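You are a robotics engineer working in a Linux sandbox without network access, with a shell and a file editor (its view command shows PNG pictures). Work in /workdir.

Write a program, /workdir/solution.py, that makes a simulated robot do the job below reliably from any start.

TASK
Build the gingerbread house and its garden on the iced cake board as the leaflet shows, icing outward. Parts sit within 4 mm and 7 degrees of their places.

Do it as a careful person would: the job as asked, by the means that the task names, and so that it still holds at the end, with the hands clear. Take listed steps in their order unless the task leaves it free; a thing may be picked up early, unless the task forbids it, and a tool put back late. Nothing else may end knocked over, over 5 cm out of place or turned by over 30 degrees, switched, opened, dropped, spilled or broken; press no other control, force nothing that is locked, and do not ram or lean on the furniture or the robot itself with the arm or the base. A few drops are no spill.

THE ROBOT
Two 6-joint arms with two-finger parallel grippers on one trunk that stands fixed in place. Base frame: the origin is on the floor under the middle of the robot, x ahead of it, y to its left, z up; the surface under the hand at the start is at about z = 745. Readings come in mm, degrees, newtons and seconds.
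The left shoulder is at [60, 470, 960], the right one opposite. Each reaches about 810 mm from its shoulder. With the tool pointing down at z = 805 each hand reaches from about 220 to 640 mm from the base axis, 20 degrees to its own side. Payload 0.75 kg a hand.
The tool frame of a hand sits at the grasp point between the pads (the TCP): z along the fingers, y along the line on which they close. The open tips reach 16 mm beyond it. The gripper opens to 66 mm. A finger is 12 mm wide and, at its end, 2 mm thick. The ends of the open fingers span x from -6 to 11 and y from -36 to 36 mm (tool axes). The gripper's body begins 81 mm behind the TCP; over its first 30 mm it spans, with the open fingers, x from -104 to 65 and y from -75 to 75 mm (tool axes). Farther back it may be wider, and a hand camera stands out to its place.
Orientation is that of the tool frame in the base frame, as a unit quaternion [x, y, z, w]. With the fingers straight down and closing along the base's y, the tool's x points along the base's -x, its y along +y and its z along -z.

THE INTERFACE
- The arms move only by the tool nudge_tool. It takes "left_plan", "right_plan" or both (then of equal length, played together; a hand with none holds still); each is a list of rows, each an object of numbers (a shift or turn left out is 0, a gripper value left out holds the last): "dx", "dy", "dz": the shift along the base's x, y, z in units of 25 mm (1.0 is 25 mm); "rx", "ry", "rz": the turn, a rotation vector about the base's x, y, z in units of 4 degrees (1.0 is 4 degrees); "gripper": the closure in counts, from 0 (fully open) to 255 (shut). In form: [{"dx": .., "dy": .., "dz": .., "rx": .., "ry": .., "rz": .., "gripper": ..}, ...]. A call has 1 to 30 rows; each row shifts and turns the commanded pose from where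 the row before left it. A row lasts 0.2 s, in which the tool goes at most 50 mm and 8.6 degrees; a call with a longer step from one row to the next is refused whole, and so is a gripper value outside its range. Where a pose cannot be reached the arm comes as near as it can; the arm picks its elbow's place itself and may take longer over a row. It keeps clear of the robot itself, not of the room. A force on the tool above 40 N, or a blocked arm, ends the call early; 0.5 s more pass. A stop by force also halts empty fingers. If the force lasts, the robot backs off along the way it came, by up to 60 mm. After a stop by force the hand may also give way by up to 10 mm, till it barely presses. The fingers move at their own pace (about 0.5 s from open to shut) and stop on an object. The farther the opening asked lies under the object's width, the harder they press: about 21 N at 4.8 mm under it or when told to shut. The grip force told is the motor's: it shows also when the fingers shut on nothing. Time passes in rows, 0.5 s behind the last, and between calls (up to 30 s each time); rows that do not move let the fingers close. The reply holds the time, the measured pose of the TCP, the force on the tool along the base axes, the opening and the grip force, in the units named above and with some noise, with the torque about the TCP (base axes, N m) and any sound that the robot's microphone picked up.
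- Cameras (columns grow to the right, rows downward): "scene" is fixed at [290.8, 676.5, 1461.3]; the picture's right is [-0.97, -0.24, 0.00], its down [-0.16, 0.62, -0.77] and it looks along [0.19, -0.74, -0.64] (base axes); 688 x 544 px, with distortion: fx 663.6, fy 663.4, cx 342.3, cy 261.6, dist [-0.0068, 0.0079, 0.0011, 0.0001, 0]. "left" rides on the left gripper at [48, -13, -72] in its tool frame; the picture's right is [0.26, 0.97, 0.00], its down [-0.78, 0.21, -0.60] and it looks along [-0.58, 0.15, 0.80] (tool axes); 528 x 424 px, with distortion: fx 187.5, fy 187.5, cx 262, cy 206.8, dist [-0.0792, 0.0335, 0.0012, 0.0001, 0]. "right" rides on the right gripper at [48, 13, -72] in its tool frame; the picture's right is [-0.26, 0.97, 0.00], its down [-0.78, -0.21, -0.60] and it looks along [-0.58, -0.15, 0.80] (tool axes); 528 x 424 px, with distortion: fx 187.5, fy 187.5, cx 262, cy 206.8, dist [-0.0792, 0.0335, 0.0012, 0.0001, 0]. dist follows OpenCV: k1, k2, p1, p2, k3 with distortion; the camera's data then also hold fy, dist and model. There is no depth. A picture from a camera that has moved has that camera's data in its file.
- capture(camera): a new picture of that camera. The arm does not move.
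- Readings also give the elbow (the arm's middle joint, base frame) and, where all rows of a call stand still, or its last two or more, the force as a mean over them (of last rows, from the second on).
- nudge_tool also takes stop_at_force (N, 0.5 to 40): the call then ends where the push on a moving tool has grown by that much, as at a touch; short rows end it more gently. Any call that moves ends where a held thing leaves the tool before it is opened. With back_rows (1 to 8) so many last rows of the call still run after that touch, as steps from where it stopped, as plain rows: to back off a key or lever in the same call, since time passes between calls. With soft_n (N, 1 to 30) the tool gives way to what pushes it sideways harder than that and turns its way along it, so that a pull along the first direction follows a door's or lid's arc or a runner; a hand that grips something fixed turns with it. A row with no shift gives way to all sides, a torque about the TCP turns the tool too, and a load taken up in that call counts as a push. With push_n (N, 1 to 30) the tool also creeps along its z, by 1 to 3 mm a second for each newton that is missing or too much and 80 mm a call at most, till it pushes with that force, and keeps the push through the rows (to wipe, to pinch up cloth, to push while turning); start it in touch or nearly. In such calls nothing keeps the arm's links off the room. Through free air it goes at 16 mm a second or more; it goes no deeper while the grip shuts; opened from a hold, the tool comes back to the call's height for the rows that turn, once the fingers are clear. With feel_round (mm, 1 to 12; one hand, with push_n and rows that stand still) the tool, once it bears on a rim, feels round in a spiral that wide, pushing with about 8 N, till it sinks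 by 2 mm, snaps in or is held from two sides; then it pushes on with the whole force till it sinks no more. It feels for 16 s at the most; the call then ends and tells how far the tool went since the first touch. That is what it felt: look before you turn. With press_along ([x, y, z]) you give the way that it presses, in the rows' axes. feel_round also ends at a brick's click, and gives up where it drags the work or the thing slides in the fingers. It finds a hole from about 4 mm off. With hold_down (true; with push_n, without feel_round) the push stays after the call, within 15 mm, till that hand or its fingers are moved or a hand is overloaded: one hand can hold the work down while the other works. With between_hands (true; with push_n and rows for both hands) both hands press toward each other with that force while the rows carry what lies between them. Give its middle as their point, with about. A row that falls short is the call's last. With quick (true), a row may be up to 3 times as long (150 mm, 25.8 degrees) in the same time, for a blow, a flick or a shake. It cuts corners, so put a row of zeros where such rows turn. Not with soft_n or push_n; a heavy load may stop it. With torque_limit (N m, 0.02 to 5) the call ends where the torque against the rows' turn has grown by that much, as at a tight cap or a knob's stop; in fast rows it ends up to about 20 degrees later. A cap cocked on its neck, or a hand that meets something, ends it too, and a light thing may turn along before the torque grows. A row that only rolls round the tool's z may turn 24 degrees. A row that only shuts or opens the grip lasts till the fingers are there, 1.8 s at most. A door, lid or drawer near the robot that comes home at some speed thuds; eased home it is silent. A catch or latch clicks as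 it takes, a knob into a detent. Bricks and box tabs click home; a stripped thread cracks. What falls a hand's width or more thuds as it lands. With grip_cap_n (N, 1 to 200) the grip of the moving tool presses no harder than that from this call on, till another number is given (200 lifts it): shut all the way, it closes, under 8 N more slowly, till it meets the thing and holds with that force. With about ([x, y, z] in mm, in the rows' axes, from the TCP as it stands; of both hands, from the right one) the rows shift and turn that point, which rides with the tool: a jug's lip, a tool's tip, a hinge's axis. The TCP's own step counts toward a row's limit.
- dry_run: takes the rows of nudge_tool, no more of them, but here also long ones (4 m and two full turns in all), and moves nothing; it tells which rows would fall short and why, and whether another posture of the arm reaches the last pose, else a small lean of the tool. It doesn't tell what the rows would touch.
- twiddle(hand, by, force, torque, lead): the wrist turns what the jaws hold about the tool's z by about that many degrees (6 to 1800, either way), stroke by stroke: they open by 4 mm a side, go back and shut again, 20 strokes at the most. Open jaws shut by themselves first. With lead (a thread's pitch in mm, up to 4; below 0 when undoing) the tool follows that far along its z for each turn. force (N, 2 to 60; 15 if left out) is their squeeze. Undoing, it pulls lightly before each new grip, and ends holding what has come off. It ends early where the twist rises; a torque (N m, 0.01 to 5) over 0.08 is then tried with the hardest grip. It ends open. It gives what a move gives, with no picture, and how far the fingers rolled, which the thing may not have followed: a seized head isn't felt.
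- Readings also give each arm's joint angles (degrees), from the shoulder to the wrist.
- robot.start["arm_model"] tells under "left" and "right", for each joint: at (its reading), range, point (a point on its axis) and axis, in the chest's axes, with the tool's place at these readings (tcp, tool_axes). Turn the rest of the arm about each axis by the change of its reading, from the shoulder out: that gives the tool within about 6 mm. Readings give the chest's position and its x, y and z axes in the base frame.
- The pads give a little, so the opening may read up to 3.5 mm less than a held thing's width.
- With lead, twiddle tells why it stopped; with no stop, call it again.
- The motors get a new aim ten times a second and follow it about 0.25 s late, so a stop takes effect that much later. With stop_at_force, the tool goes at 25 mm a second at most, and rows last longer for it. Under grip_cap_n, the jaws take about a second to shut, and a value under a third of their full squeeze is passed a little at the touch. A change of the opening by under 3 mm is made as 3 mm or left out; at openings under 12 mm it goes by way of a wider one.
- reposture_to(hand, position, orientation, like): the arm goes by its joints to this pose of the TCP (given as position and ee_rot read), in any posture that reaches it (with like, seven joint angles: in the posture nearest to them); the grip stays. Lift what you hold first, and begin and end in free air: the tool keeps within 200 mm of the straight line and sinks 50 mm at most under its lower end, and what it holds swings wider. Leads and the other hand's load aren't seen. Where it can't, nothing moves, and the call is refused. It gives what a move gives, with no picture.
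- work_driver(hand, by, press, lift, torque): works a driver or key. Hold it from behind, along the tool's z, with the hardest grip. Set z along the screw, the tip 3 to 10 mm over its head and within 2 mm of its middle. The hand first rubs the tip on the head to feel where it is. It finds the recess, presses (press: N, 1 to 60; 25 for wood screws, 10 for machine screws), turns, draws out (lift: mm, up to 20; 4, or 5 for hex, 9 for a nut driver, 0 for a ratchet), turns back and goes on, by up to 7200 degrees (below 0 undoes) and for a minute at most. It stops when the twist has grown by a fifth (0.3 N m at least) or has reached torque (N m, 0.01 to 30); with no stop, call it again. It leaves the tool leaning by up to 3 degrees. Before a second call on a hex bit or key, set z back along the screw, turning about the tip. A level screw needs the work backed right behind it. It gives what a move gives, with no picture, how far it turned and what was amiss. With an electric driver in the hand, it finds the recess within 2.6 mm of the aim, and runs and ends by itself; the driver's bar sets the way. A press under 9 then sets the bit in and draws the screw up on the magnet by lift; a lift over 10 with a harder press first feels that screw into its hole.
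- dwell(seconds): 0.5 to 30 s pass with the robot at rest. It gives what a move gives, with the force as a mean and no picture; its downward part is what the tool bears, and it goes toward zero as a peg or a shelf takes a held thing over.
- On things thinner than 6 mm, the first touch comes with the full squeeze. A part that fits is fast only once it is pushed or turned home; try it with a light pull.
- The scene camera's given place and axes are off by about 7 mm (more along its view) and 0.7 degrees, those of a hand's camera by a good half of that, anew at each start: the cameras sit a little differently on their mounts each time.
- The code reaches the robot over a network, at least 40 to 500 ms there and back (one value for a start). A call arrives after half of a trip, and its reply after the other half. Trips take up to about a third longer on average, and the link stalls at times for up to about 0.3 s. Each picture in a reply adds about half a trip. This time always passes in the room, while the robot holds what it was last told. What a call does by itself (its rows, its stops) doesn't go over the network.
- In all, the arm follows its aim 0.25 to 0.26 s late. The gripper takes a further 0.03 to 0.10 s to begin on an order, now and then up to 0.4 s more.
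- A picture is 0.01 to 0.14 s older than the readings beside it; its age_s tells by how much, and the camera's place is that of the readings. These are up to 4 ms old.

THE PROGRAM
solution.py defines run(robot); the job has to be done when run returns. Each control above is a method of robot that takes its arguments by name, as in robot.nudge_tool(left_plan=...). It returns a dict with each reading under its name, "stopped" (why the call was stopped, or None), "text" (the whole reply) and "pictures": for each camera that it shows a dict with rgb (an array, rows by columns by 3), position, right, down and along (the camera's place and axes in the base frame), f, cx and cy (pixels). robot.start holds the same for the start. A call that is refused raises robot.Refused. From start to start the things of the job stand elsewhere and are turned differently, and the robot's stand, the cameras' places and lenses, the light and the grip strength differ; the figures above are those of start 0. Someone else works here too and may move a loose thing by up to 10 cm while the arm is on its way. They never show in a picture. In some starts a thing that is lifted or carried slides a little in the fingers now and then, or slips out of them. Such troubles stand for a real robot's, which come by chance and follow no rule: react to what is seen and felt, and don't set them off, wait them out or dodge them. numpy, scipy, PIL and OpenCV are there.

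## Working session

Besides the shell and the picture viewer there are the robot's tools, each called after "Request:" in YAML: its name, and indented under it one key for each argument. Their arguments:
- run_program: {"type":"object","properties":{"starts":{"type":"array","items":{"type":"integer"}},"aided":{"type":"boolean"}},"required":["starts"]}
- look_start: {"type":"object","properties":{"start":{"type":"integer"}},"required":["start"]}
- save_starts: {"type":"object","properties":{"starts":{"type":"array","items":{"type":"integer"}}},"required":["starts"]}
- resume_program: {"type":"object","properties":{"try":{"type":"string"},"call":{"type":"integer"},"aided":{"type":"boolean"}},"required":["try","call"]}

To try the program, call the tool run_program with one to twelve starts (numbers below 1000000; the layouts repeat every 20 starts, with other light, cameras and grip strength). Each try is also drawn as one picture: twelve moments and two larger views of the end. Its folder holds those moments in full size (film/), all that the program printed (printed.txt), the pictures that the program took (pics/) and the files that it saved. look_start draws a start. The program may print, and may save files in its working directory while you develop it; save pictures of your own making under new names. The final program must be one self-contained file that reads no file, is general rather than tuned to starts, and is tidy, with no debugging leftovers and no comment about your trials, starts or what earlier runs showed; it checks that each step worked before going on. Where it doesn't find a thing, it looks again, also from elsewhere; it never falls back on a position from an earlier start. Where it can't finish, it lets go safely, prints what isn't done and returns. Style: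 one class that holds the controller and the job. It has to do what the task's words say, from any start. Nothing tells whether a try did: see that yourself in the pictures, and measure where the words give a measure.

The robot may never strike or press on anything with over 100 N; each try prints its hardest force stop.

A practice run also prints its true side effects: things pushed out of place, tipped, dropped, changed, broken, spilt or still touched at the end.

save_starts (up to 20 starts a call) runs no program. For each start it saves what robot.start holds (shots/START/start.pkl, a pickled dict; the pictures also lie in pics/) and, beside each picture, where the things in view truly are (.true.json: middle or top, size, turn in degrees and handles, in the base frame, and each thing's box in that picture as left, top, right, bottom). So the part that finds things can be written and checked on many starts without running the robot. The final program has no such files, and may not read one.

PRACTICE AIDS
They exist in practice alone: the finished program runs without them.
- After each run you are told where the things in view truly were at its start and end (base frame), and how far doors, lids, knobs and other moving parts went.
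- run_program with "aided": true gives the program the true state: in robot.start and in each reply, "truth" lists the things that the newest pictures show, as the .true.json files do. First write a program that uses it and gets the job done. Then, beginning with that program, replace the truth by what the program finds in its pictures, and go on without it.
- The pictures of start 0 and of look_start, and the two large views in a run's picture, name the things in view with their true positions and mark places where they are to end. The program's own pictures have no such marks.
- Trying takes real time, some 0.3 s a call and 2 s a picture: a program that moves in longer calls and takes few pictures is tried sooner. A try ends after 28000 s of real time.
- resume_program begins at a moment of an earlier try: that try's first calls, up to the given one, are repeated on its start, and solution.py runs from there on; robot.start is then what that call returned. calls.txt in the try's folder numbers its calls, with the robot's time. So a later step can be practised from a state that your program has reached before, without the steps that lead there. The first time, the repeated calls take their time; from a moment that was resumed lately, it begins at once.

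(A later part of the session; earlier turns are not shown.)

```bash
cd /workdir; cat src/g_robot.py
```

```text
# ---------------------------------------------------------------- the controller and the job

class Setback(Exception):
    """A step did not work out; the job goes on from what is then seen and held."""


def read_angles(hand, reply):
    """An arm's joint angles, refined by the finer readings of its tool's and its elbow's places."""
    q = np.delete(reply[hand + "_joint angles"], 2) * JOINT_SIGN[hand] * DEG
    T, points, axes = chain(hand, q)
    fine = 0.04 * DEG
    J = np.r_[np.cross(axes, T[:3, 3] - points).T / 0.05, np.cross(axes, points[2] - points).T * [1, 1, 0, 0, 0, 0] / 0.1,
              axes.T / fine, np.eye(6) / fine]
    turn = rotvec(Rotation.from_quat(reply[hand + "_ee_rot"]).as_matrix() @ T[:3, :3].T)
    miss = np.r_[(reply[hand + "_position"] - T[:3, 3]) / 0.05, (reply[hand + "_elbow"] - points[2]) / 0.1, turn / fine, np.zeros(6)]
    return q + np.linalg.lstsq(J, miss, rcond=None)[0]


PATIENCE = 14  # how many tries in a row may bring no part into its place
AIM_NOISE = six(0.5, 0.17)
BAND_DOUBT = DEG * np.array([0.03, 0.1, 0.12, 0.1, 0.12, 0.08, 0.02, 0.07, 0.06, 0.05, 0.06, 0.05])


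def friction_band(arm, q):
    """By how much the joints stand beyond their aims: in the middle, and how far friction keeps them off it."""
    load = levers(arm.hand, q)
    middle = np.array([0, -0.24, 0.3, 0, 0, 0]) + load * [0, 1.67, 0, 2.3, 3, 0]
    half = np.array([0.17, 0.36, 0.38, 0.25, 0.25, 0.22]) + np.abs(load) * [0, 0.85, 0, 0, 0, 0]
    return middle * DEG + arm.band[:6], np.maximum(half * DEG + arm.band[6:], 0.03 * DEG)


def tool_jacobian(hand, q):
    """How the tool is nudged by each joint."""
    T, points, axes = chain(hand, q)
    return adjoint(inv(T)) @ np.c_[np.cross(points, axes), axes].T


def joint_scatter(arm):
    """The covariance of the motors' aims."""
    A = np.linalg.inv(tool_jacobian(arm.hand, arm.q)) * AIM_NOISE
    return A @ A.T + np.eye(6) * (0.03 * DEG) ** 2


def learn_band(arm, miss, sense):
    """Corrects the friction band by what the joints that slid in that sense missed; what was learnt elsewhere fades."""
    keep, arm.band_at = np.exp(-np.linalg.norm(arm.q - arm.band_at) / (30 * DEG)), arm.q
    arm.band, P = arm.band * keep, arm.band_P * keep ** 2 + np.diag(BAND_DOUBT ** 2) * (1.01 - keep ** 2)
    slid = sense != 0
    H = np.c_[np.eye(6), -np.diag(sense)][slid]
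    gain = P @ H.T @ np.linalg.inv(H @ P @ H.T + joint_scatter(arm)[slid][:, slid])
    arm.band, arm.band_P = arm.band + gain @ np.clip(miss[slid], -0.6 * DEG, 0.6 * DEG), P - gain @ H @ P


def gauge(tool, points, way=Z):
    """Turns a nudge of the tool into the errors that count: those of points that ride with it, less so along way."""
    across = (np.eye(3) - 0.65 * np.outer(way, way)) @ tool[:3, :3] / np.sqrt(len(points))
    return np.vstack([across @ adjoint(pose(-p))[:3] for p in points] + [np.eye(6)[3:] * 22])


def fine_step(arm, T, W):
    """The joint steps toward pose T, of only those joints that do more good than their scatter does harm."""
    A, error, scatter = W @ tool_jacobian(arm.hand, arm.q), W @ offset(world(arm.tool), T), joint_scatter(arm)
    steps = []
    for used in list(itertools.product((0, 1), repeat=6))[1:]:
        B = A * used
        step = np.linalg.solve(B.T @ B + np.eye(6) * 25, B.T @ error)
        steps.append((np.sum(np.square(error - B @ step)) + np.trace(B @ scatter @ B.T), step))
    return min(steps, key=lambda pair: pair[0])[1]


class Builder:
    def __init__(self, robot):
        self.robot, self.rng, self.belief = robot, np.random.default_rng(0), new_belief()
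        self.arms, self.bodies, self.orders, self.reply = {}, [], {}, robot.start
        self.front, self.homes, self.board_goal, self.board_ready, self.inspected = 300, [], None, False, False
        self.overseer = new_frame(self.belief, camera_pose(robot.start["pictures"]["scene"]), six([6, 6, 12], 0.6))
        for hand in HANDS:
            view, q = make_view(robot.start["pictures"][hand]), read_angles(hand, robot.start)
            mount = inv(forward(hand, q)) @ view.T
            arm = self.arms[hand] = new_arm(self.belief, hand, q, mount)
            vars(arm).update(given_mount=mount, lens=view, gap=robot.start[hand + "_finger_gap"], held=None, grasp=None, exit=None,
                             aim=None, band=np.zeros(12), band_P=np.diag(BAND_DOUBT ** 2), band_at=q, grip_cap=200)
            view.frame = arm.camera
            fingers = [new_frame(self.belief, pose(Y * side * arm.gap / 2), six(0, 0), arm.tool, form=FINGERS[side], colour="finger")
                       for side in (-1, 1)]
            fit(self.belief, view, fingers, list, blurs=(9, 6, 4, 2.5, 1.5))
        self.board = self.add_body("board", BOARD, "icing")
        self.add_body("leaflet", LEAFLET, "white")
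        for name, (form, contents) in HOLDERS.items():
            base = self.add_body(name, form, "wood")
            for part, T in contents:
                self.add_body(part, KINDS[part].form, KINDS[part].colour, base, T)
        for name, places in STEPS:
            for _ in places[len(self.parts(name)):]:
                self.add_body(name, KINDS[name].form, KINDS[name].colour)

    def add_body(self, name, form, colour, parent=None, T=np.eye(4)):
        sigma = six([2, 0.6, 0.3], [1.5, 0.2, 0.4]) if form.slabs else six([3, 0.5, 4], [0.3, 3, 0])
        self.bodies.append(new_frame(self.belief, T, sigma, parent, name=name, form=form, colour=colour, kind=KINDS.get(name),
                                     known=False, last=None, haunts=[], place=None, stopovers=0))
        return self.bodies[-1]

    def parts(self, name):
        return [body for body in self.bodies if body.name == name]

    # ---- moving

    def other(self, arm):
        return self.arms[HANDS[arm.hand == "left"]]

    def command(self, arm, control, **arguments):
        """Calls a control that moves the arm, and notes the readings."""
        try:
            self.reply = control(**arguments)
        except self.robot.Refused as refusal:
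            arm.aim = None
            raise Setback(f"the {arm.hand} arm refused: {refusal}")
        for hand, each in self.arms.items():
            set_angles(self.belief, each, read_angles(hand, self.reply))
            each.gap = self.reply[hand + "_finger_gap"]
        if self.reply["stopped"]:
            arm.aim = None
            raise Setback(f"the {arm.hand} arm was stopped: {self.reply['stopped']}")

    def take_aim(self, arm, aim):
        """Gives the motors a new aim near the present posture."""
        arm.aim, T = aim, forward(arm.hand, aim)
        self.command(arm, self.robot.reposture_to, hand=arm.hand, position=T[:3, 3].tolist(),
                     orientation=Rotation.from_matrix(T[:3, :3]).as_quat().tolist(), like=list(self.reply[arm.hand + "_joint angles"]))

    def rest(self, arm):
        """Aims the motors so that the arm neither creeps nor presses."""
        aim = arm.q - friction_band(arm, arm.q)[0]
        if arm.aim is None or np.abs(aim - arm.aim).max() > 0.45 * DEG:
            self.take_aim(arm, aim)

    def send(self, arm, aims, gap=None, **more):
        """Plays joint aims as rows, one or more for each."""
        rows, T = [], forward(arm.hand, arm.aim)
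        for aim in aims:
            goal = forward(arm.hand, aim)
            step = np.r_[(goal[:3, 3] - T[:3, 3]) / 25, rotvec(goal[:3, :3] @ T[:3, :3].T) / (4 * DEG)]
            count = int(max(np.linalg.norm(step[:3]), np.linalg.norm(step[3:])) / 1.95) + 1
            rows += [dict(zip(("dx", "dy", "dz", "rx", "ry", "rz"), (step / count).tolist())) for _ in range(count)]
            T = goal
        if gap is not None:
            rows[0]["gripper"] = int(np.clip(round((65.9 - gap) / 0.2555), 0, 255)) if gap > 0 else 255
        arm.aim = aims[-1]
        for first in range(0, len(rows), 30):
            self.command(arm, self.robot.nudge_tool, **{arm.hand + "_plan": rows[first:first + 30]}, **more)

    def set_gap(self, arm, gap, cap=200):
        """Opens or shuts the fingers while the arm stands still."""
        self.rest(arm)
        more = {"grip_cap_n": cap} if cap != arm.grip_cap else {}
        arm.grip_cap = cap
        self.send(arm, [arm.aim] * (2 if cap == 200 else 7), gap, **more)

    def inch(self, arm, T, W=None, free=True):
        """One small step toward tool pose T, aiming ahead by what friction holds back; in free air, learns how much that is."""
        start, step = arm.q, fine_step(arm, T, gauge(T, [PINCH], np.zeros(3)) if W is None else W)
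        if leeway(start + step).min() < -7 * DEG:
            raise Setback(f"the {arm.hand} arm does not reach")
        sense = np.sign(step) * (np.abs(step) > 0.025 * DEG)
        goal, (middle, half) = start + step * np.abs(sense), friction_band(arm, start)
        self.take_aim(arm, goal - middle + half * sense)
        learn_band(arm, arm.q - goal, sense * (np.abs(step) > 0.05 * DEG) * free)

    def glide(self, arm, T, pace=10.0, W=None, free=True):
        """Moves the tool straight to pose T in steps of about pace mm, the first one shorter."""
        start = world(arm.tool)
        shift, turn = apart(start, T)
        count = int((shift + 110 * turn) / pace + 1.5)
        for k in range(1, count + 1):
            self.inch(arm, between(start, T, (k - 0.6) / (count - 0.6)), W, free)

    def settle(self, arm, T, W, within):
        """Brings the tool to pose T, correcting till the gauge shows no more than that."""
        for attempt in range(7):
            if np.linalg.norm(W @ offset(world(arm.tool), T)) < within * (1 + attempt / 12):
                break
            self.glide(arm, T, W=W)

    def travel(self, arm, goal, gap=None, make_way=True):
        """Takes the arm to joint readings by a free route; the other one makes way if it has to and may."""
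        other = self.other(arm)
        if make_way and slack(carried_solids(arm, goal), crowd(carried_solids(other, other.q), -np.inf), 35) < 35:
            self.retire(other)
        self.rest(arm)
        if gap is not None and gap > arm.gap + 1:
            self.set_gap(arm, gap)
        route = find_route(arm, goal, self.obstacles(arm), self.rng)
        if route is None and make_way:
            self.retire(other)
        for keep in (16, 9, 4):
            route = route or find_route(arm, goal, self.obstacles(arm), self.rng, keep)
        if route is None:
            raise Setback(f"no free way for the {arm.hand} arm")
        aims = []
        for a, b in zip([arm.q] + route, route):
            shift, turn = apart(forward(arm.hand, a), forward(arm.hand, b))
            count = int(max(shift / 32, max(turn, np.abs(b - a).max()) / (6 * DEG))) + 2
            share = np.arange(count + 1) / count
            for q in a + np.outer(share - 0.6 * np.sin(2 * np.pi * share) / (2 * np.pi), b - a):
                middle, half = friction_band(arm, q)
                aims.append(q - middle + half * np.clip((b - a) / (0.2 * DEG), -1, 1))
        self.send(arm, aims + aims[-1:] * 2 + [goal - middle], gap)

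    def retire(self, arm):
        """Draws an arm back to its own side."""
        home = DEG * np.array([30 if arm.hand == "left" else -30, -24, 112, 0, 80, np.clip(arm.q[5] / DEG, -120, 120)])
        if np.abs(arm.q - home)[:5].max() > 5 * DEG:
            self.travel(arm, home, make_way=False)

    # ---- seeing

    def solids(self, without=()):
        return [solid(body.form, world(body), body.colour, body) for body in self.bodies
                if body.known and not any(body is left_out for left_out in without)]

    def scene(self):
        loose = self.solids([arm.held for arm in self.arms.values()])
        return loose + [part for arm in self.arms.values() for part in carried_solids(arm, arm.q)]

    def obstacles(self, arm):
        other = self.other(arm)
        return crowd(self.solids([arm.held, other.held]) + carried_solids(other, other.q) + self.unknown() + BOUNDS)

    def picture(self, arm=None):
        """A view from an arm's camera, or else from the scene camera."""
        camera = arm.hand if arm else "scene"
        view = make_view(self.robot.capture(camera=camera)["pictures"][camera])
        if arm:
            set_angles(self.belief, arm, inverse(arm.hand, view.T @ inv(arm.given_mount)))
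        view.frame = arm.camera if arm else self.overseer
        view.T = world(view.frame)
        return view

    def examine(self, view, bodies):
        """Fits bodies to a view; one whose outline is not found keeps its pose. Tells for each whether it was found."""
        verdicts, bodies = {}, list(bodies)
        while bodies:
            kept = snapshot(self.belief)
            view.T = world(view.frame)
            spread = max(doubt(self.belief, body, view.frame, body.form.box) * view.K[0, 0]
                         / np.linalg.norm(apply(world(body), body.form.middle) - view.T[:3, 3]) for body in bodies)
            blurs = [blur for blur in (10, 7, 5, 3.5, 2.5, 1.5) if blur < spread] if spread > 4 else ()
            groups = fit(self.belief, view, bodies, self.scene, (8, 4, 2.5) if spread > 1.5 else (4, 2.5), blurs)
            shares = []
            for body in bodies:
                good, sought = support(groups, body)
                body.sighting = good, sought
                shares.append(good / sought if sought >= 10 else 1)
                verdicts[id(body)] = None if sought < 10 else shares[-1] >= 0.5
            if min(shares) >= 0.5:
                break
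            restore(self.belief, kept)
            del bodies[int(np.argmin(shares))]
        view.T = world(view.frame)
        return list(verdicts.values())

    def look(self, arm, bodies):
        return self.examine(self.picture(arm), bodies)

    def watch(self, arm, bodies, f, other, points, keep_off=(), good=0.6):
        """Takes an arm to where its camera tells best how frame f lies against the other; keeps it off some solids."""
        def left_at(q):
            kept, before = snapshot(self.belief), arm.q
            set_angles(self.belief, arm, q)
            left = foreseen_doubt(self.belief, arm.lens, bodies, self.scene(), f, other, points)
            arm.q = before
            restore(self.belief, kept)
            return left

        things = crowd(self.obstacles(arm).solids + list(keep_off))
        target = apply(world(f), np.mean(points, 0))
        choices = [(left_at(arm.q) / good, None)] if slack(carried_solids(arm, arm.q), things, 20) >= 20 else []
        if not choices or choices[0][0] > 1:
            for rank, (q, cost) in enumerate(viewpoints(arm, target, self.rng)):
                if all(p is None or stride(arm.hand, p, q) > 90 for _, p in choices) and slack(carried_solids(arm, q), things, 28) >= 28:
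                    choices.append((left_at(q) / good + 0.1 * cost, q))
                if len(choices) > 12 or rank > 150 and len(choices) > 3:
                    break
        if not choices:
            raise Setback(f"no place for the {arm.hand} camera")
        q = min(choices, key=lambda choice: choice[0])[1]
        if q is not None:
            self.travel(arm, q, make_way=False)

    def overlook(self, points, weight):
        """A view from where a hand's camera has the most of some weighted points in sight, and how well it shows each."""
        best, most = None, -np.inf
        for arm in [arm for arm in self.arms.values() if not arm.held] or self.arms.values():
            things = crowd(self.solids([arm.held]) + self.unknown() + BOUNDS)
            for target in self.rng.choice(points, 4, p=weight / weight.sum()):
                free = ((q, cost) for q, cost in viewpoints(arm, target, self.rng, 170, 420, 500)
                        if slack(carried_solids(arm, q), things, 28) >= 28)
                for q, cost in itertools.islice(free, 0, 24, 3):
                    arm.lens.T = forward(arm.hand, true_angles(arm, q)) @ arm.camera.T
                    seen = clearness(arm.lens, carried_solids(arm, q) + self.solids([arm.held]), points)
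                    merit = seen @ weight / weight.sum() - 0.02 * cost
                    if merit > most:
                        best, most = (arm, q, seen), merit
        if best is None:
            raise Setback("no place to look from")
        arm, q, seen = best
        self.travel(arm, q)
        return self.picture(arm), seen

    def unknown(self):
        """The room that missing boards and racks may take up with what they bear."""
        lost = [body for body in self.bodies if not body.known and not body.kind]
        if any(body.last is None for body in lost):
            return UNKNOWN
        return [solid(member.form, world(member)) for body in lost for member in self.family(body)]

    # ---- finding

    def family(self, body):
        return [body] + [other for other in self.bodies if other.parent is body]

    def lose(self, body):
        """Notes that a thing, with all that it bears, is not where it was believed to be."""
        if self.holder(body):
            self.holder(body).held = None
        else:
            body.haunts = [(body.parent, body.T)]
        hang(self.belief, body, None)
        body.last, body.place = world(body)[:3, 3], None
        for member in self.family(body):
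            member.known = False

    def level(self, places):
        """The height of what bears things at some places."""
        z = np.full(len(places), TABLE)
        for s in self.solids():
            if s.form is BOARD or s.form is CANDY_BOARD:
                p, top = apply(inv(s.T), lifted(places[:, :2], 0)), s.form.slabs[0].box[1]
                z[np.all(np.abs(p[:, :2]) < top[:2], 1)] = s.T[2, 3] + top[2]
        return z

    def try_pose(self, view, body, parent, T):
        """Fits a missing thing to a view from pose T on, which changes the belief.
        Tells how many points of its outline were found and were looked for, and what share of it is in sight."""
        upright, members = np.abs(T[2, :3]) > 0.9, self.family(body)
        set_frame(self.belief, body, T, six(2.5, 2.5) if parent else six(np.where(upright, 1.2, 40), np.where(upright, 20, 0.3)), parent)
        groups = fit(self.belief, view, members, self.scene, (8, 5, 4, 2.5))
        good, sought = support(groups)
        if body.form is LOLLIPOP and groups:
            stem = groups[0].good[groups[0].colours == "white"]
            good = min(good, int(sought * stem.sum() / max(len(stem), 12) * 1.3))
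        points = self.rng.choice(np.concatenate([apply(world(member), member.form.balls[:, :3]) for member in members]), 100)
        others = [s for s in self.scene() if not any(s.body is member for member in members)]
        return good, sought, np.mean(in_sight(view, others, points))

    def candidates(self, view, body):
        """The poses on the table in which a missing thing has the right colours in a view, the best first."""
        known = explained(view, self.scene() + [solid(NEAR_BEADS, world(self.board), "pink")] * self.board.known)
        area = np.array(PART_AREA if body.kind else LEAFLET_AREA if body.form is LEAFLET else HOLDER_AREA)
        if body.last is not None:
            area[:, :2] = np.clip(body.last[:2] + np.array([[-260], [260]]), *PART_AREA[:, :2])
        found = []
        for rest in lying_poses(body.form):
            probe = make_probe([solid(member.form, rest if member is body else rest @ member.T) for member in self.family(body)], self.rng)
            ring = ring_round(body.form, rest, self.rng) if body.kind else None
            found += [(score, flat(*place, self.level(place[None])[0]) @ rest)
                      for place, score in spot(view, probe, ring, known, self.level, area, self.rng)]
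        found.sort(key=lambda pair: -pair[0])
        return [T for score, T in found[:8 if body.form is LEAFLET else 4] if score > max(0.12, found[0][0] / 2)]

    def seek(self, view, body, enough):
        """Looks for a missing thing in a view, of whose outline enough has to be found; else gives places where it may be."""
        trials, leads, best, most = body.haunts + [(None, T) for T in self.candidates(view, body)], [], None, 0
        for member in self.family(body):
            member.known = True
        for parent, T in trials:
            for turn in (0, np.pi) if body.name in HOLDERS else (0,):
                kept = snapshot(self.belief)
                good, sought, shown = self.try_pose(view, body, parent, T @ flat(0, 0, turn, 0))
                if good >= max(enough * sought, 9 if body.kind else 60) and shown > 0.6 and 2 * good - sought > most:
                    best, most = snapshot(self.belief), 2 * good - sought
                promising = good >= max(0.5 * sought, 5 if body.kind else 30)
                leads += [world(body)[:3, 3]] * promising
                restore(self.belief, kept)
                if not promising:
                    break
        if best:
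            restore(self.belief, best)
        for member in self.family(body):
            member.known = best is not None
        view.T = world(view.frame)
        return [] if best else leads

    def hunt(self, bodies):
        """Looks for missing things, by turns from the scene camera and from ever new places of the hands."""
        def near(places, reach):
            return np.any([np.linalg.norm((points - place)[:, :2], axis=1) < reach for place in places] or [False], 0)

        points = lifted(np.mgrid[250:780:35, -600:440:35].reshape(2, -1).T, TABLE + 15)
        unseen, leads = 1.0 + 20 * near([body.last for body in bodies if body.last is not None], 130) + 0 * points[:, 0], []
        for look in range(24):
            if all(body.known for body in bodies):
                return
            if look == 1:
                for arm in self.arms.values():
                    self.retire(arm)
            if look and look % 2 == 0:
                view, seen = self.overlook(points, unseen * (1 + 25 * near(leads, 40 if bodies[0].kind else 110)))
                unseen *= 1 - 0.85 * seen
            else:
                view = self.picture()
            self.examine(view, [s.body for s in self.solids() if not self.holder(s.body)])
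            for body in bodies:
                if not body.known:
                    leads += self.seek(view, body, (0.9 if body.form is LEAFLET else 0.78) - 0.007 * look)
        raise Setback(" and ".join(body.name for body in bodies if not body.known) + " not found")

    def find_missing(self):
        """Finds the big things first, and the red gumdrop last, when no lollipop can be taken for it."""
        lost = [body for body in self.bodies if not body.known and body.parent is None]
        for rank in range(3):
            self.hunt([body for body in lost if bool(body.kind) + (body.name == "red gumdrop") == rank])
```

```bash
cd /workdir; cat src/h_job.py
```

```text
    # ---- handling

    def holder(self, part):
        return next((arm for arm in self.arms.values() if arm.held is part), None)

    def company(self, part, reach):
        """The part and the things near it."""
        middle = apply(world(part), part.form.middle)
        return [part] + [body for body in self.bodies if body.known and body is not part and body.form is not LEAFLET
                         and not self.holder(body) and box_distance(body.form.box, apply(inv(world(body)), middle)) < reach]

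    def confirm(self, arm, part):
        """Looks at a part and its neighbours; one that is not seen where it was is missing."""
        bodies = self.company(part, 40)
        verdicts = self.look(arm, bodies)
        if verdicts[0] is False and not self.holder(part):
            self.lose(next((body for body, found in zip(bodies, verdicts) if body is part.parent and found is False), part))
            raise Setback(f"the {part.name} is not where it was")

    def leave(self, arm):
        """Takes the hand out of a tight spot by the way that it came."""
        exit_, arm.exit = arm.exit, None
        if exit_ is not None:
            self.glide(arm, exit_, free=not arm.held)
            self.rest(arm)

    def let_go(self, arm):
        arm.held = None
        self.set_gap(arm, arm.grasp.width + PLAY)
        arm.exit = backed(world(arm.tool), arm.grasp.depth + 16)
        self.leave(arm)

    def grips(self, arm):
        return max(arm.grasp.width - 5, 1.5) < arm.gap < arm.grasp.width + 3

    def reach_for(self, arm, part, option, grip, press=0.0):
        """Brings the open fingers round a part, by sight, and shuts them on it."""
        def tool(back):
            return backed(world(part) @ option.G, back)

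        pinch, standoff = [apply(option.G, PINCH)], option.depth + 14
        if doubt(self.belief, part, arm.tool, pinch) > 3:
            self.watch(arm, self.company(part, 40), part, arm.tool, pinch, good=1.5)
            self.confirm(arm, part)
        self.travel(arm, angles_for(arm, tool(standoff + 6)), option.width + PLAY, self.holder(part) is None)
        self.confirm(arm, part)
        arm.grasp, arm.exit, W = option, tool(standoff + 6), gauge(tool(0), [PINCH])
        self.settle(arm, tool(standoff), W, 1.8)
        self.glide(arm, tool(0))
        self.settle(arm, tool(0), W, 1.1)
        if press:
            self.inch(arm, shifted(tool(0), -Z * press), W, free=False)
        self.set_gap(arm, 0, grip)
        if not self.grips(arm):
            self.let_go(arm)
            raise Setback(f"the fingers missed the {part.name}")

    def take_over(self, arm, part):
        """Notes that a part now rides with the arm, centred and squared up by its fingers."""
        H = inv(world(arm.tool)) @ world(part)
        by_faces = part.form.slabs and abs(H[1, 1]) > 0.7
        if by_faces:
            H = pose(PINCH) @ pose(R=rot(np.cross(H[:3, 1], Y) * np.sign(H[1, 1]))) @ pose(-PINCH) @ H
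        middle = apply(H, part.kind.centre if part.form is LOLLIPOP else apply(inv(H), PINCH) * (X + Z if by_faces else Z))
        if not self.holder(part):
            part.haunts = [(part.parent, part.T)]
        set_frame(self.belief, part, shifted(H, -Y * middle[1]), six(1.0, 1.5), arm.tool)
        arm.held = part

    def check_hold(self, arm, bodies=()):
        """Sees how the part lies in the fingers now."""
        part = arm.held
        if not self.grips(arm):
            raise Setback(f"the {part.name} has slipped out")
        loosen(self.belief, part, six(0.6, 0.8))
        view = self.picture(arm)
        if self.examine(view, [part, *bodies])[0] is False:
            loosen(self.belief, part, six(3, 5))
            self.examine(view, [part])

    def pick(self, part, option):
        arm = self.arms[option.hand]
        self.reach_for(arm, part, option, part.kind.grip)
        self.take_over(arm, part)
        arm.exit = shifted(world(arm.tool), option.way * option.rise)
        self.leave(arm)
        self.check_hold(arm)

    def hand_over(self, part, option):
        giver, taker = self.holder(part), self.arms[option.hand]
        self.travel(giver, angles_for(giver, option.meeting @ inv(part.T)))
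        self.check_hold(giver)
        self.reach_for(taker, part, option, part.kind.grip)
        self.take_over(taker, part)
        taker.exit = None
        self.let_go(giver)
        self.check_hold(taker)

    def set_down(self, part, option):
        """Lays a part down for the time being."""
        arm = self.holder(part)
        self.travel(arm, angles_for(arm, shifted(option.T, Z * 34) @ inv(part.T)))
        self.check_hold(arm, self.company(part, 120)[1:])
        arm.exit = world(arm.tool)
        self.glide(arm, shifted(option.T, Z * 4) @ inv(part.T))
        self.inch(arm, shifted(option.T, -Z) @ inv(part.T), free=False)
        hang(self.belief, part, None)
        loosen(self.belief, part, six(2, 4))
        self.let_go(arm)

    def misplacement(self, part, place):
        """How far a part's keys lie from a place on the board, and by what angle it is turned from it."""
        D = inv(world(self.board) @ place) @ world(part)
        D = min((inv(turn) @ D for turn in symmetries(part.kind)), key=lambda T: -np.trace(T))
        angle = np.linalg.norm(rotvec(D[:3, :3])) if part.form.slabs else np.arccos(min(D[2, 2], 1))
        return np.linalg.norm(apply(D, part.kind.keys) - part.kind.keys, axis=1).max(), angle

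    def put(self, part, option):
        """Lowers a part into its place under the eyes of both hand cameras, and lets it go there."""
        arm, kind = self.holder(part), part.kind
        spotter, seat = self.other(arm), option.seat
        way = seat[:3, :3] @ kind.way

        def tool(height, aside=0):
            return world(self.board) @ shifted(seat, way * height + aside) @ inv(part.T)

        def height():
            return np.mean((apply(inv(world(self.board)) @ world(part), kind.keys) - apply(seat, kind.keys)) @ way)

        def sight():
            self.rest(arm)
            found = [self.examine(view, [part] + base) for view in [self.picture(arm), self.picture(spotter)]]
            if not any(verdicts[1] for verdicts in found):
                self.lose(self.board)
                raise Setback("the board is not where it was")

        def lower(to, aside, W, push):
            """Goes down in steps till the part is at that height or holds the tool back by push."""
            aim, end = height(), to - push * (to <= 0)
            while aim > end and height() - aim < push - 1:
                aim = max(min(aim, height()) - (5 if aim - height() > -2 and aim < start - 3 else 3.5), end)
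                self.inch(arm, tool(aim, aside), W, free=False)
            return height() < to + 2.5

        self.travel(arm, angles_for(arm, tool(kind.clear + 22)))
        base = [self.board] + [body for body in self.company(part, kind.clear + 90)[1:] if body.parent is self.board]
        self.check_hold(arm, base)
        arm.exit, part.haunts = tool(kind.clear + 22), [(self.board, seat)]
        self.glide(arm, tool(kind.clear + 9))
        self.rest(arm)
        way_in = [s for rise in (0, kind.clear) for s in hand_solids(arm.hand, tool(rise), 30)]
        self.watch(spotter, [part] + base, part, self.board, kind.keys, way_in)
        gates = sorted({kind.clear, kind.engage}, reverse=True)
        for attempt in range(6):
            aside = np.cross(way, self.rng.normal(0, 0.8 * (attempt > 1), 3))
            for gate, to in zip(gates, [kind.engage + 5] * (len(gates) - 1) + [kind.drop]):
                sight()
                W = gauge(world(arm.tool), apply(part.T, kind.keys), world(self.board)[:3, :3] @ way)
                self.settle(arm, tool(gate + 3, aside), W, 0.85)
                start = height()
                if not lower(to, aside, W, 7):
                    break
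            else:
                loosen(self.belief, part, six(0.8, 1.0))
                sight()
                if self.misplacement(part, shifted(seat, way * kind.drop))[0] < 2.8:
                    break
            self.glide(arm, shifted(world(arm.tool), world(self.board)[:3, :3] @ way * max(gate + 6 - height(), 3)), 6, free=False)
            gates = [each for each in gates if each <= gate]
            loosen(self.belief, part, six(1.0, 1.5))
            loosen(self.belief, self.board, six([1, 1, 0], [0, 0, 0.5]))
        else:
            raise Setback(f"the {part.name} does not go in")
        hang(self.belief, part, self.board)
        part.T = shifted(part.T, -way * kind.drop)
        self.let_go(arm)
        loosen(self.belief, part, six(1.2, 1.5))
        loosen(self.belief, self.board, six([0.6, 0.6, 0], [0, 0, 0.3]))
        sight()
        if not self.sits(part, seat):
            raise Setback(f"the {part.name} does not sit in its place")
        part.place = option.place

    def slide(self, body, goal):
        """Slides the empty board or a rack over the table to a pose."""
        for _ in range(4):
            start, (handle, grasps) = world(body), handle_grasps(body.form, self.rng)
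            shift, turn = apart(start, goal)
            if shift < 12 and turn < 5 * DEG:
                return
            end = between(start, goal, min(1, 125 / shift))
            skew = np.abs(np.cross(grasps.lever @ start[:3, :3].T, unit(end[:3, 3] - start[:3, 3]))[:, 2])
            offers = [make_offer(arm, handle, grasps, start[None], Z, 0) for arm in self.arms.values()]
            for offer in offers:
                offer.cost = offer.cost + strain(offer.arm, end @ grasps.G) + skew / 30
            things, fixed = crowd(self.solids([body]) + BOUNDS), crowd(self.solids(self.family(body)) + BOUNDS)
            options = [o for offer in offers for o in free_options(offer, things, 6) if slack(hand_solids(o.hand, end @ o.G, 30), fixed) > 0]
            if not options:
                raise Setback(f"no grasp slides the {body.name}")
            option = min(options, key=lambda o: o.cost)
            arm = self.arms[option.hand]
            self.reach_for(arm, body, option, 200, press=2.5)
            grasp = inv(world(body)) @ world(arm.tool)
            aim = shifted(end @ grasp, -Z * 1.5)
            self.glide(arm, aim, free=False)
            lag = (aim - world(arm.tool))[:3, 3] * (X + Y)
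            self.inch(arm, shifted(aim, unit(lag) * min(np.linalg.norm(lag), 20)), free=False)
            self.rest(arm)
            moved = world(arm.tool) @ inv(grasp)
            body.T = flat(*moved[:2, 3], yaw_of(moved), start[2, 3])
            loosen(self.belief, body, six([5, 5, 0], [0, 0, 3]))
            self.let_go(arm)
            self.glide(arm, backed(world(arm.tool), 25), 15)
            self.confirm(arm, body)

    # ---- planning

    def give_offers(self, kind, grasps, T, arms=None):
        """Each arm's offer to bring a part to its seat at pose T."""
        way = T[:3, :3] @ kind.way
        seats = shifted(T, way * kind.drop) @ symmetries(kind)
        return [make_offer(arm, kind, grasps, seats, way, kind.clear + 22) for arm in arms or self.arms.values()]

    def take_offers(self, kind, grasps, T, seated=False):
        """Each arm's offer to take up a part that has pose T, maybe in a seat on the board."""
        way, rise = (T[:3, :3] @ kind.way, kind.clear + 22) if seated else (Z, 34)
        return [make_offer(arm, kind, grasps, T[None], way, rise) for arm in self.arms.values()]

    def held_grasp(self, arm):
        return Record(hand=arm.hand, G=inv(arm.held.T), width=arm.grasp.width, depth=arm.grasp.depth, cost=0)

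    def stopover(self, part, gives, things, keep_off=()):
        """Options that lay a part down where it can be taken up with one of the grasps that give it, if any are named."""
        kind, arm, turns = part.kind, self.holder(part), symmetries(part.kind)
        grasps = gathered(kind, [self.held_grasp(arm)]) if arm else sample_grasps(kind, self.rng, 9000)
        if not arm:
            usable = np.any([np.isfinite(offer.cost[0]) for offer in self.take_offers(kind, grasps, world(part))], 0)
            grasps = chosen(grasps, np.flatnonzero(usable)[:250])
        onward = [(self.arms[hand], gathered(kind, [o for o in gives if o.hand == hand])) for hand in {o.hand for o in gives}]
        spots = []
        for T in resting_poses(kind, world(self.board), self.front, things, self.rng, keep_off):
            offers = [make_offer(taker, kind, later, T @ turns, Z, 34) for taker, later in onward]
            spots.append((min([offer.cost.min() for offer in offers] or [abs(T[1, 3] + 200) / 200]), T, offers))
        takes, best = [] if arm else self.take_offers(kind, grasps, world(part)), None
        for cost, T, offers in sorted(spots, key=lambda spot: spot[0])[:60]:
            limit = best[-1].cost if best else np.inf
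            if cost > limit - 1.5:
                break
            cost = min([o.cost for offer in offers for o in free_options(offer, things, 3)] or [np.inf if offers else cost])
            if cost < limit:
                lays = [make_offer(giver, kind, grasps, T @ turns, Z, 34) for giver in ([arm] if arm else self.arms.values())]
                plan = cheapest([[None, o] for o in free_options(lays[0], things, 3)] if arm else
                                [direct_options(take, lay, things, limit - cost) for take, lay in zip(takes, lays)])
                if plan:
                    plan[-1].cost += cost
                    best = cheapest([best, plan])
        if best:
            vars(best[-1]).update(place=None, seat=None, cost=best[-1].cost + STOPOVER_COST)
        return best

    def free_places(self, name):
        return [place for place in dict(STEPS)[name] if not any(part.place is place for part in self.parts(name))]

    def plan(self, part, place):
        """Options that bring a part to a place on the board, or nearer to it: one to take it, and one for each grasp after that."""
        kind, board, arm = part.kind, world(self.board), self.holder(part)
        things, grasps = crowd(self.solids([part]) + BOUNDS), sample_grasps(kind, self.rng)
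        offers = self.give_offers(kind, grasps, board @ place)
        if arm:
            takes = [self.held_grasp(arm)]
            plan = cheapest([None, o] for o in free_options(self.give_offers(kind, gathered(kind, takes), board @ place, [arm])[0], things))
        else:
            takes = self.take_offers(kind, grasps, world(part), part.parent is self.board)
            plan = cheapest(direct_options(take, give, things) for take, give in zip(takes, offers))
        if cost_of(plan) > 5.5:
            gives = [o for offer in offers for o in free_options(offer, things)]
            if kind.form.slabs or kind.form is STICK:
                takes = takes if arm else [o for offer in takes for o in free_options(offer, things)]
                plan = cheapest([plan, relay_options(self.arms, kind, takes, gives, things, self.rng)])
            elif gives and (not plan or part.stopovers < 2):
                plan = cheapest([plan, self.stopover(part, gives, things)])
        if plan and not hasattr(plan[-1], "place"):
            T = inv(board) @ plan[-1].T
            plan[-1].place, plan[-1].seat = place, shifted(T, -T[:3, :3] @ kind.way * kind.drop)
        return plan

    def carry_out(self, part, plan):
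        if not plan:
            raise Setback(f"no grasp brings the {part.name} to its place")
        if not self.holder(part):
            self.pick(part, plan[0])
        for option in plan[1:]:
            if option.hand != self.holder(part).hand:
                self.hand_over(part, option)
        part.stopovers += plan[-1].place is None
        if plan[-1].seat is None:
            self.set_down(part, plan[-1])
        else:
            self.put(part, plan[-1])

    def access(self, board, name, place):
        """What the cheapest grasp costs that gives a part into a place last of its step, with the board at that pose."""
        built = [solid(BOARD, board)] + [s for s in self.solids() if s.form is LEAFLET]
        for step, places in STEPS[:[step for step, _ in STEPS].index(name) + 1]:
            built += [solid(KINDS[step].form, board @ other) for other in places if other is not place]
        offers = self.give_offers(KINDS[name], sample_grasps(KINDS[name], self.rng, 1000), board @ place)
        return min([o.cost for offer in offers for o in free_options(offer, crowd(built), 4, 60)] or [np.inf])

    def room_for(self, body, goal):
        """How much room the other boards and racks, with what they bear, leave a thing on its way to a pose."""
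        fixed = [s for s in self.solids(self.family(body)) if not s.body.kind or s.body.parent]
        return slack(lane(body.form, world(body), goal)[1:], crowd(fixed + BOUNDS, -np.inf), 15)

    def working_pose(self):
        """A pose of the board, not far from its own, in which all places are within easy reach."""
        start, tasks = world(self.board), [(name, place) for name, places in STEPS[4:] for place in places]
        pulls = np.linspace(0, max(start[0, 3] - self.front - 65, 0), 6)
        moves = sorted(itertools.product(-pulls, np.arange(-180, 181, 30), [0]), key=np.linalg.norm)
        best, least = start, np.inf
        for move in moves:
            board = shifted(start, move)
            bother, worst = np.linalg.norm(move) / 160 + 0.6 * any(move), 0
            if bother + 0.8 > least:
                break
            room = self.room_for(self.board, board) if any(move) else 15
            bother += np.inf if room < 3 else (15 - room) / 20
            for task in list(tasks):
                if bother + worst >= least:
                    break
                cost = self.access(board, *task)
                if cost > worst:
                    worst, tasks = cost, [task] + [other for other in tasks if other is not task]
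            if bother + worst < least:
                best, least = board, bother + worst
        return best

    def reach_cost(self, part, move=0):
        grasps = sample_grasps(part.kind, self.rng, 800)
        return min(offer.cost.min() for offer in self.take_offers(part.kind, grasps, shifted(world(part), move)))

    def rack_pose(self, rack):
        """The nearest pose of a rack in which all that it bears is within easy reach."""
        start, parts = world(rack), self.family(rack)[1:]
        axis = start[:3, 1] * -np.sign(start[0, 1])
        for pull, way in itertools.product(range(25, 130, 15), (axis, -X)):
            goal = shifted(start, way * pull)
            if self.room_for(rack, goal) > 2 and all(self.reach_cost(part, way * (pull - 12)) < EASY for part in parts):
                return goal
        return start

    # ---- the job

    def fetch(self, body, goal):
        """Slides a thing to a pose, having laid aside the sweets that are in its way."""
        if apart(world(body), goal)[0] < 12:
            return
        way = lane(body.form, world(body), goal)
        for part in self.bodies:
            if part.kind and part.parent is None and slack([solid(part.form, world(part), margin=10)], crowd(way[1:], -np.inf)) < 0:
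                plan = self.stopover(part, [], crowd(self.solids([part]) + BOUNDS), way)
                if plan:
                    self.carry_out(part, plan)
        self.slide(body, goal)

    def recover(self):
        """Frees the hands after a setback and finds what is missing."""
        for arm in self.arms.values():
            if arm.held and not self.grips(arm):
                self.lose(arm.held)
            if arm.exit is not None and not arm.held:
                self.set_gap(arm, arm.grasp.width + PLAY)
            self.leave(arm)
        self.find_missing()

    def lay_down(self):
        """Empties the hands onto a free spot."""
        for part in [arm.held for arm in self.arms.values() if arm.held]:
            self.carry_out(part, self.stopover(part, [], crowd(self.solids([part]) + BOUNDS)))

    def sits(self, part, place):
        shift, turn = self.misplacement(part, place)
        return shift < 3.2 and turn < 5.5 * DEG

    def next_task(self):
        """The part and the place that are due, or None."""
        for name, _ in STEPS:
            parts = self.parts(name)
            for part in parts:
                if part.place is None and part.parent is self.board:
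                    part.place = next((place for place in self.free_places(name) if self.sits(part, place)), None)
            free = self.free_places(name)
            if free:
                if len(free) > 1 and name not in self.orders:
                    self.orders[name] = max(free, key=lambda place: self.access(world(self.board), name, place))
                part = min((part for part in parts if part.place is None), key=lambda part: (not self.holder(part), part.parent is not self.board))
                return part, self.orders[name] if len(free) > 1 else free[0]
        return None

    def inspect(self):
        """Looks the work over from several sides; a part that bears no other and is off its place is due again."""
        parts = self.family(self.board)[1:]
        points, weight, verdicts = np.array([apply(world(part), part.form.middle) for part in parts]), np.ones(len(parts)), []
        for part in parts:
            loosen(self.belief, part, six(0.8, 1.0))
        for _ in range(3):
            view, seen = self.overlook(points, weight)
            weight *= 1 - 0.85 * seen
            verdicts.append(self.examine(view, [self.board] + parts)[1:])
        for part, found in zip(parts, zip(*verdicts)):
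            gone = False in found and True not in found
            if part.kind.colour in ("ginger", "green"):
                if gone or not self.sits(part, part.place):
                    print(f"The {part.name} may have shifted.")
            elif gone:
                self.lose(part)
            elif not self.sits(part, part.place):
                part.place = None

    def advance(self):
        """Does the next piece of the job; tells whether there was one."""
        self.recover()
        if not self.homes:
            self.homes = [(body, world(body)) for body in self.bodies if body.name.endswith("rack")]
            self.front = min(apply(s.T, s.form.balls[:, :3])[:, 0].min() for s in self.solids())
        if not self.board_ready:
            self.lay_down()
            self.board_goal = self.working_pose() if self.board_goal is None else self.board_goal
            self.fetch(self.board, self.board_goal)
            self.board_ready = True
        task = self.next_task()
        if task:
            part, place = task
            if any(part.parent is rack for rack, _ in self.homes) and self.reach_cost(part) > EASY:
                self.fetch(part.parent, self.rack_pose(part.parent))
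            self.carry_out(part, self.plan(part, place))
            self.inspected = False
            return True
        for rack, home in self.homes:
            if apart(world(rack), home)[0] > 35:
                self.fetch(rack, home)
        if self.inspected:
            return False
        self.inspect()
        self.inspected = True
        return True

    def build(self):
        """Goes on with the job as long as it gets anywhere, and ends with the hands empty and clear."""
        most, patience = 0, PATIENCE
        while patience:
            try:
                if not self.advance():
                    break
            except Setback as setback:
                print(f"Setback: {setback}.")
            placed = sum(body.place is not None for body in self.bodies)
            most, patience = max(most, placed), PATIENCE if placed > most else patience - 1
        for action in [self.lay_down] * 3 + [lambda arm=arm: self.retire(arm) for arm in self.arms.values()] * 2:
            try:
                action()
            except Setback as setback:
                print(f"Setback: {setback}.")
        undone = [body.name for body in self.bodies if body.kind and body.place is None]
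        print("Not in place: " + ", ".join(undone) + "." if undone else "The house and its garden are built.")


def run(robot):
    Builder(robot).build()
```

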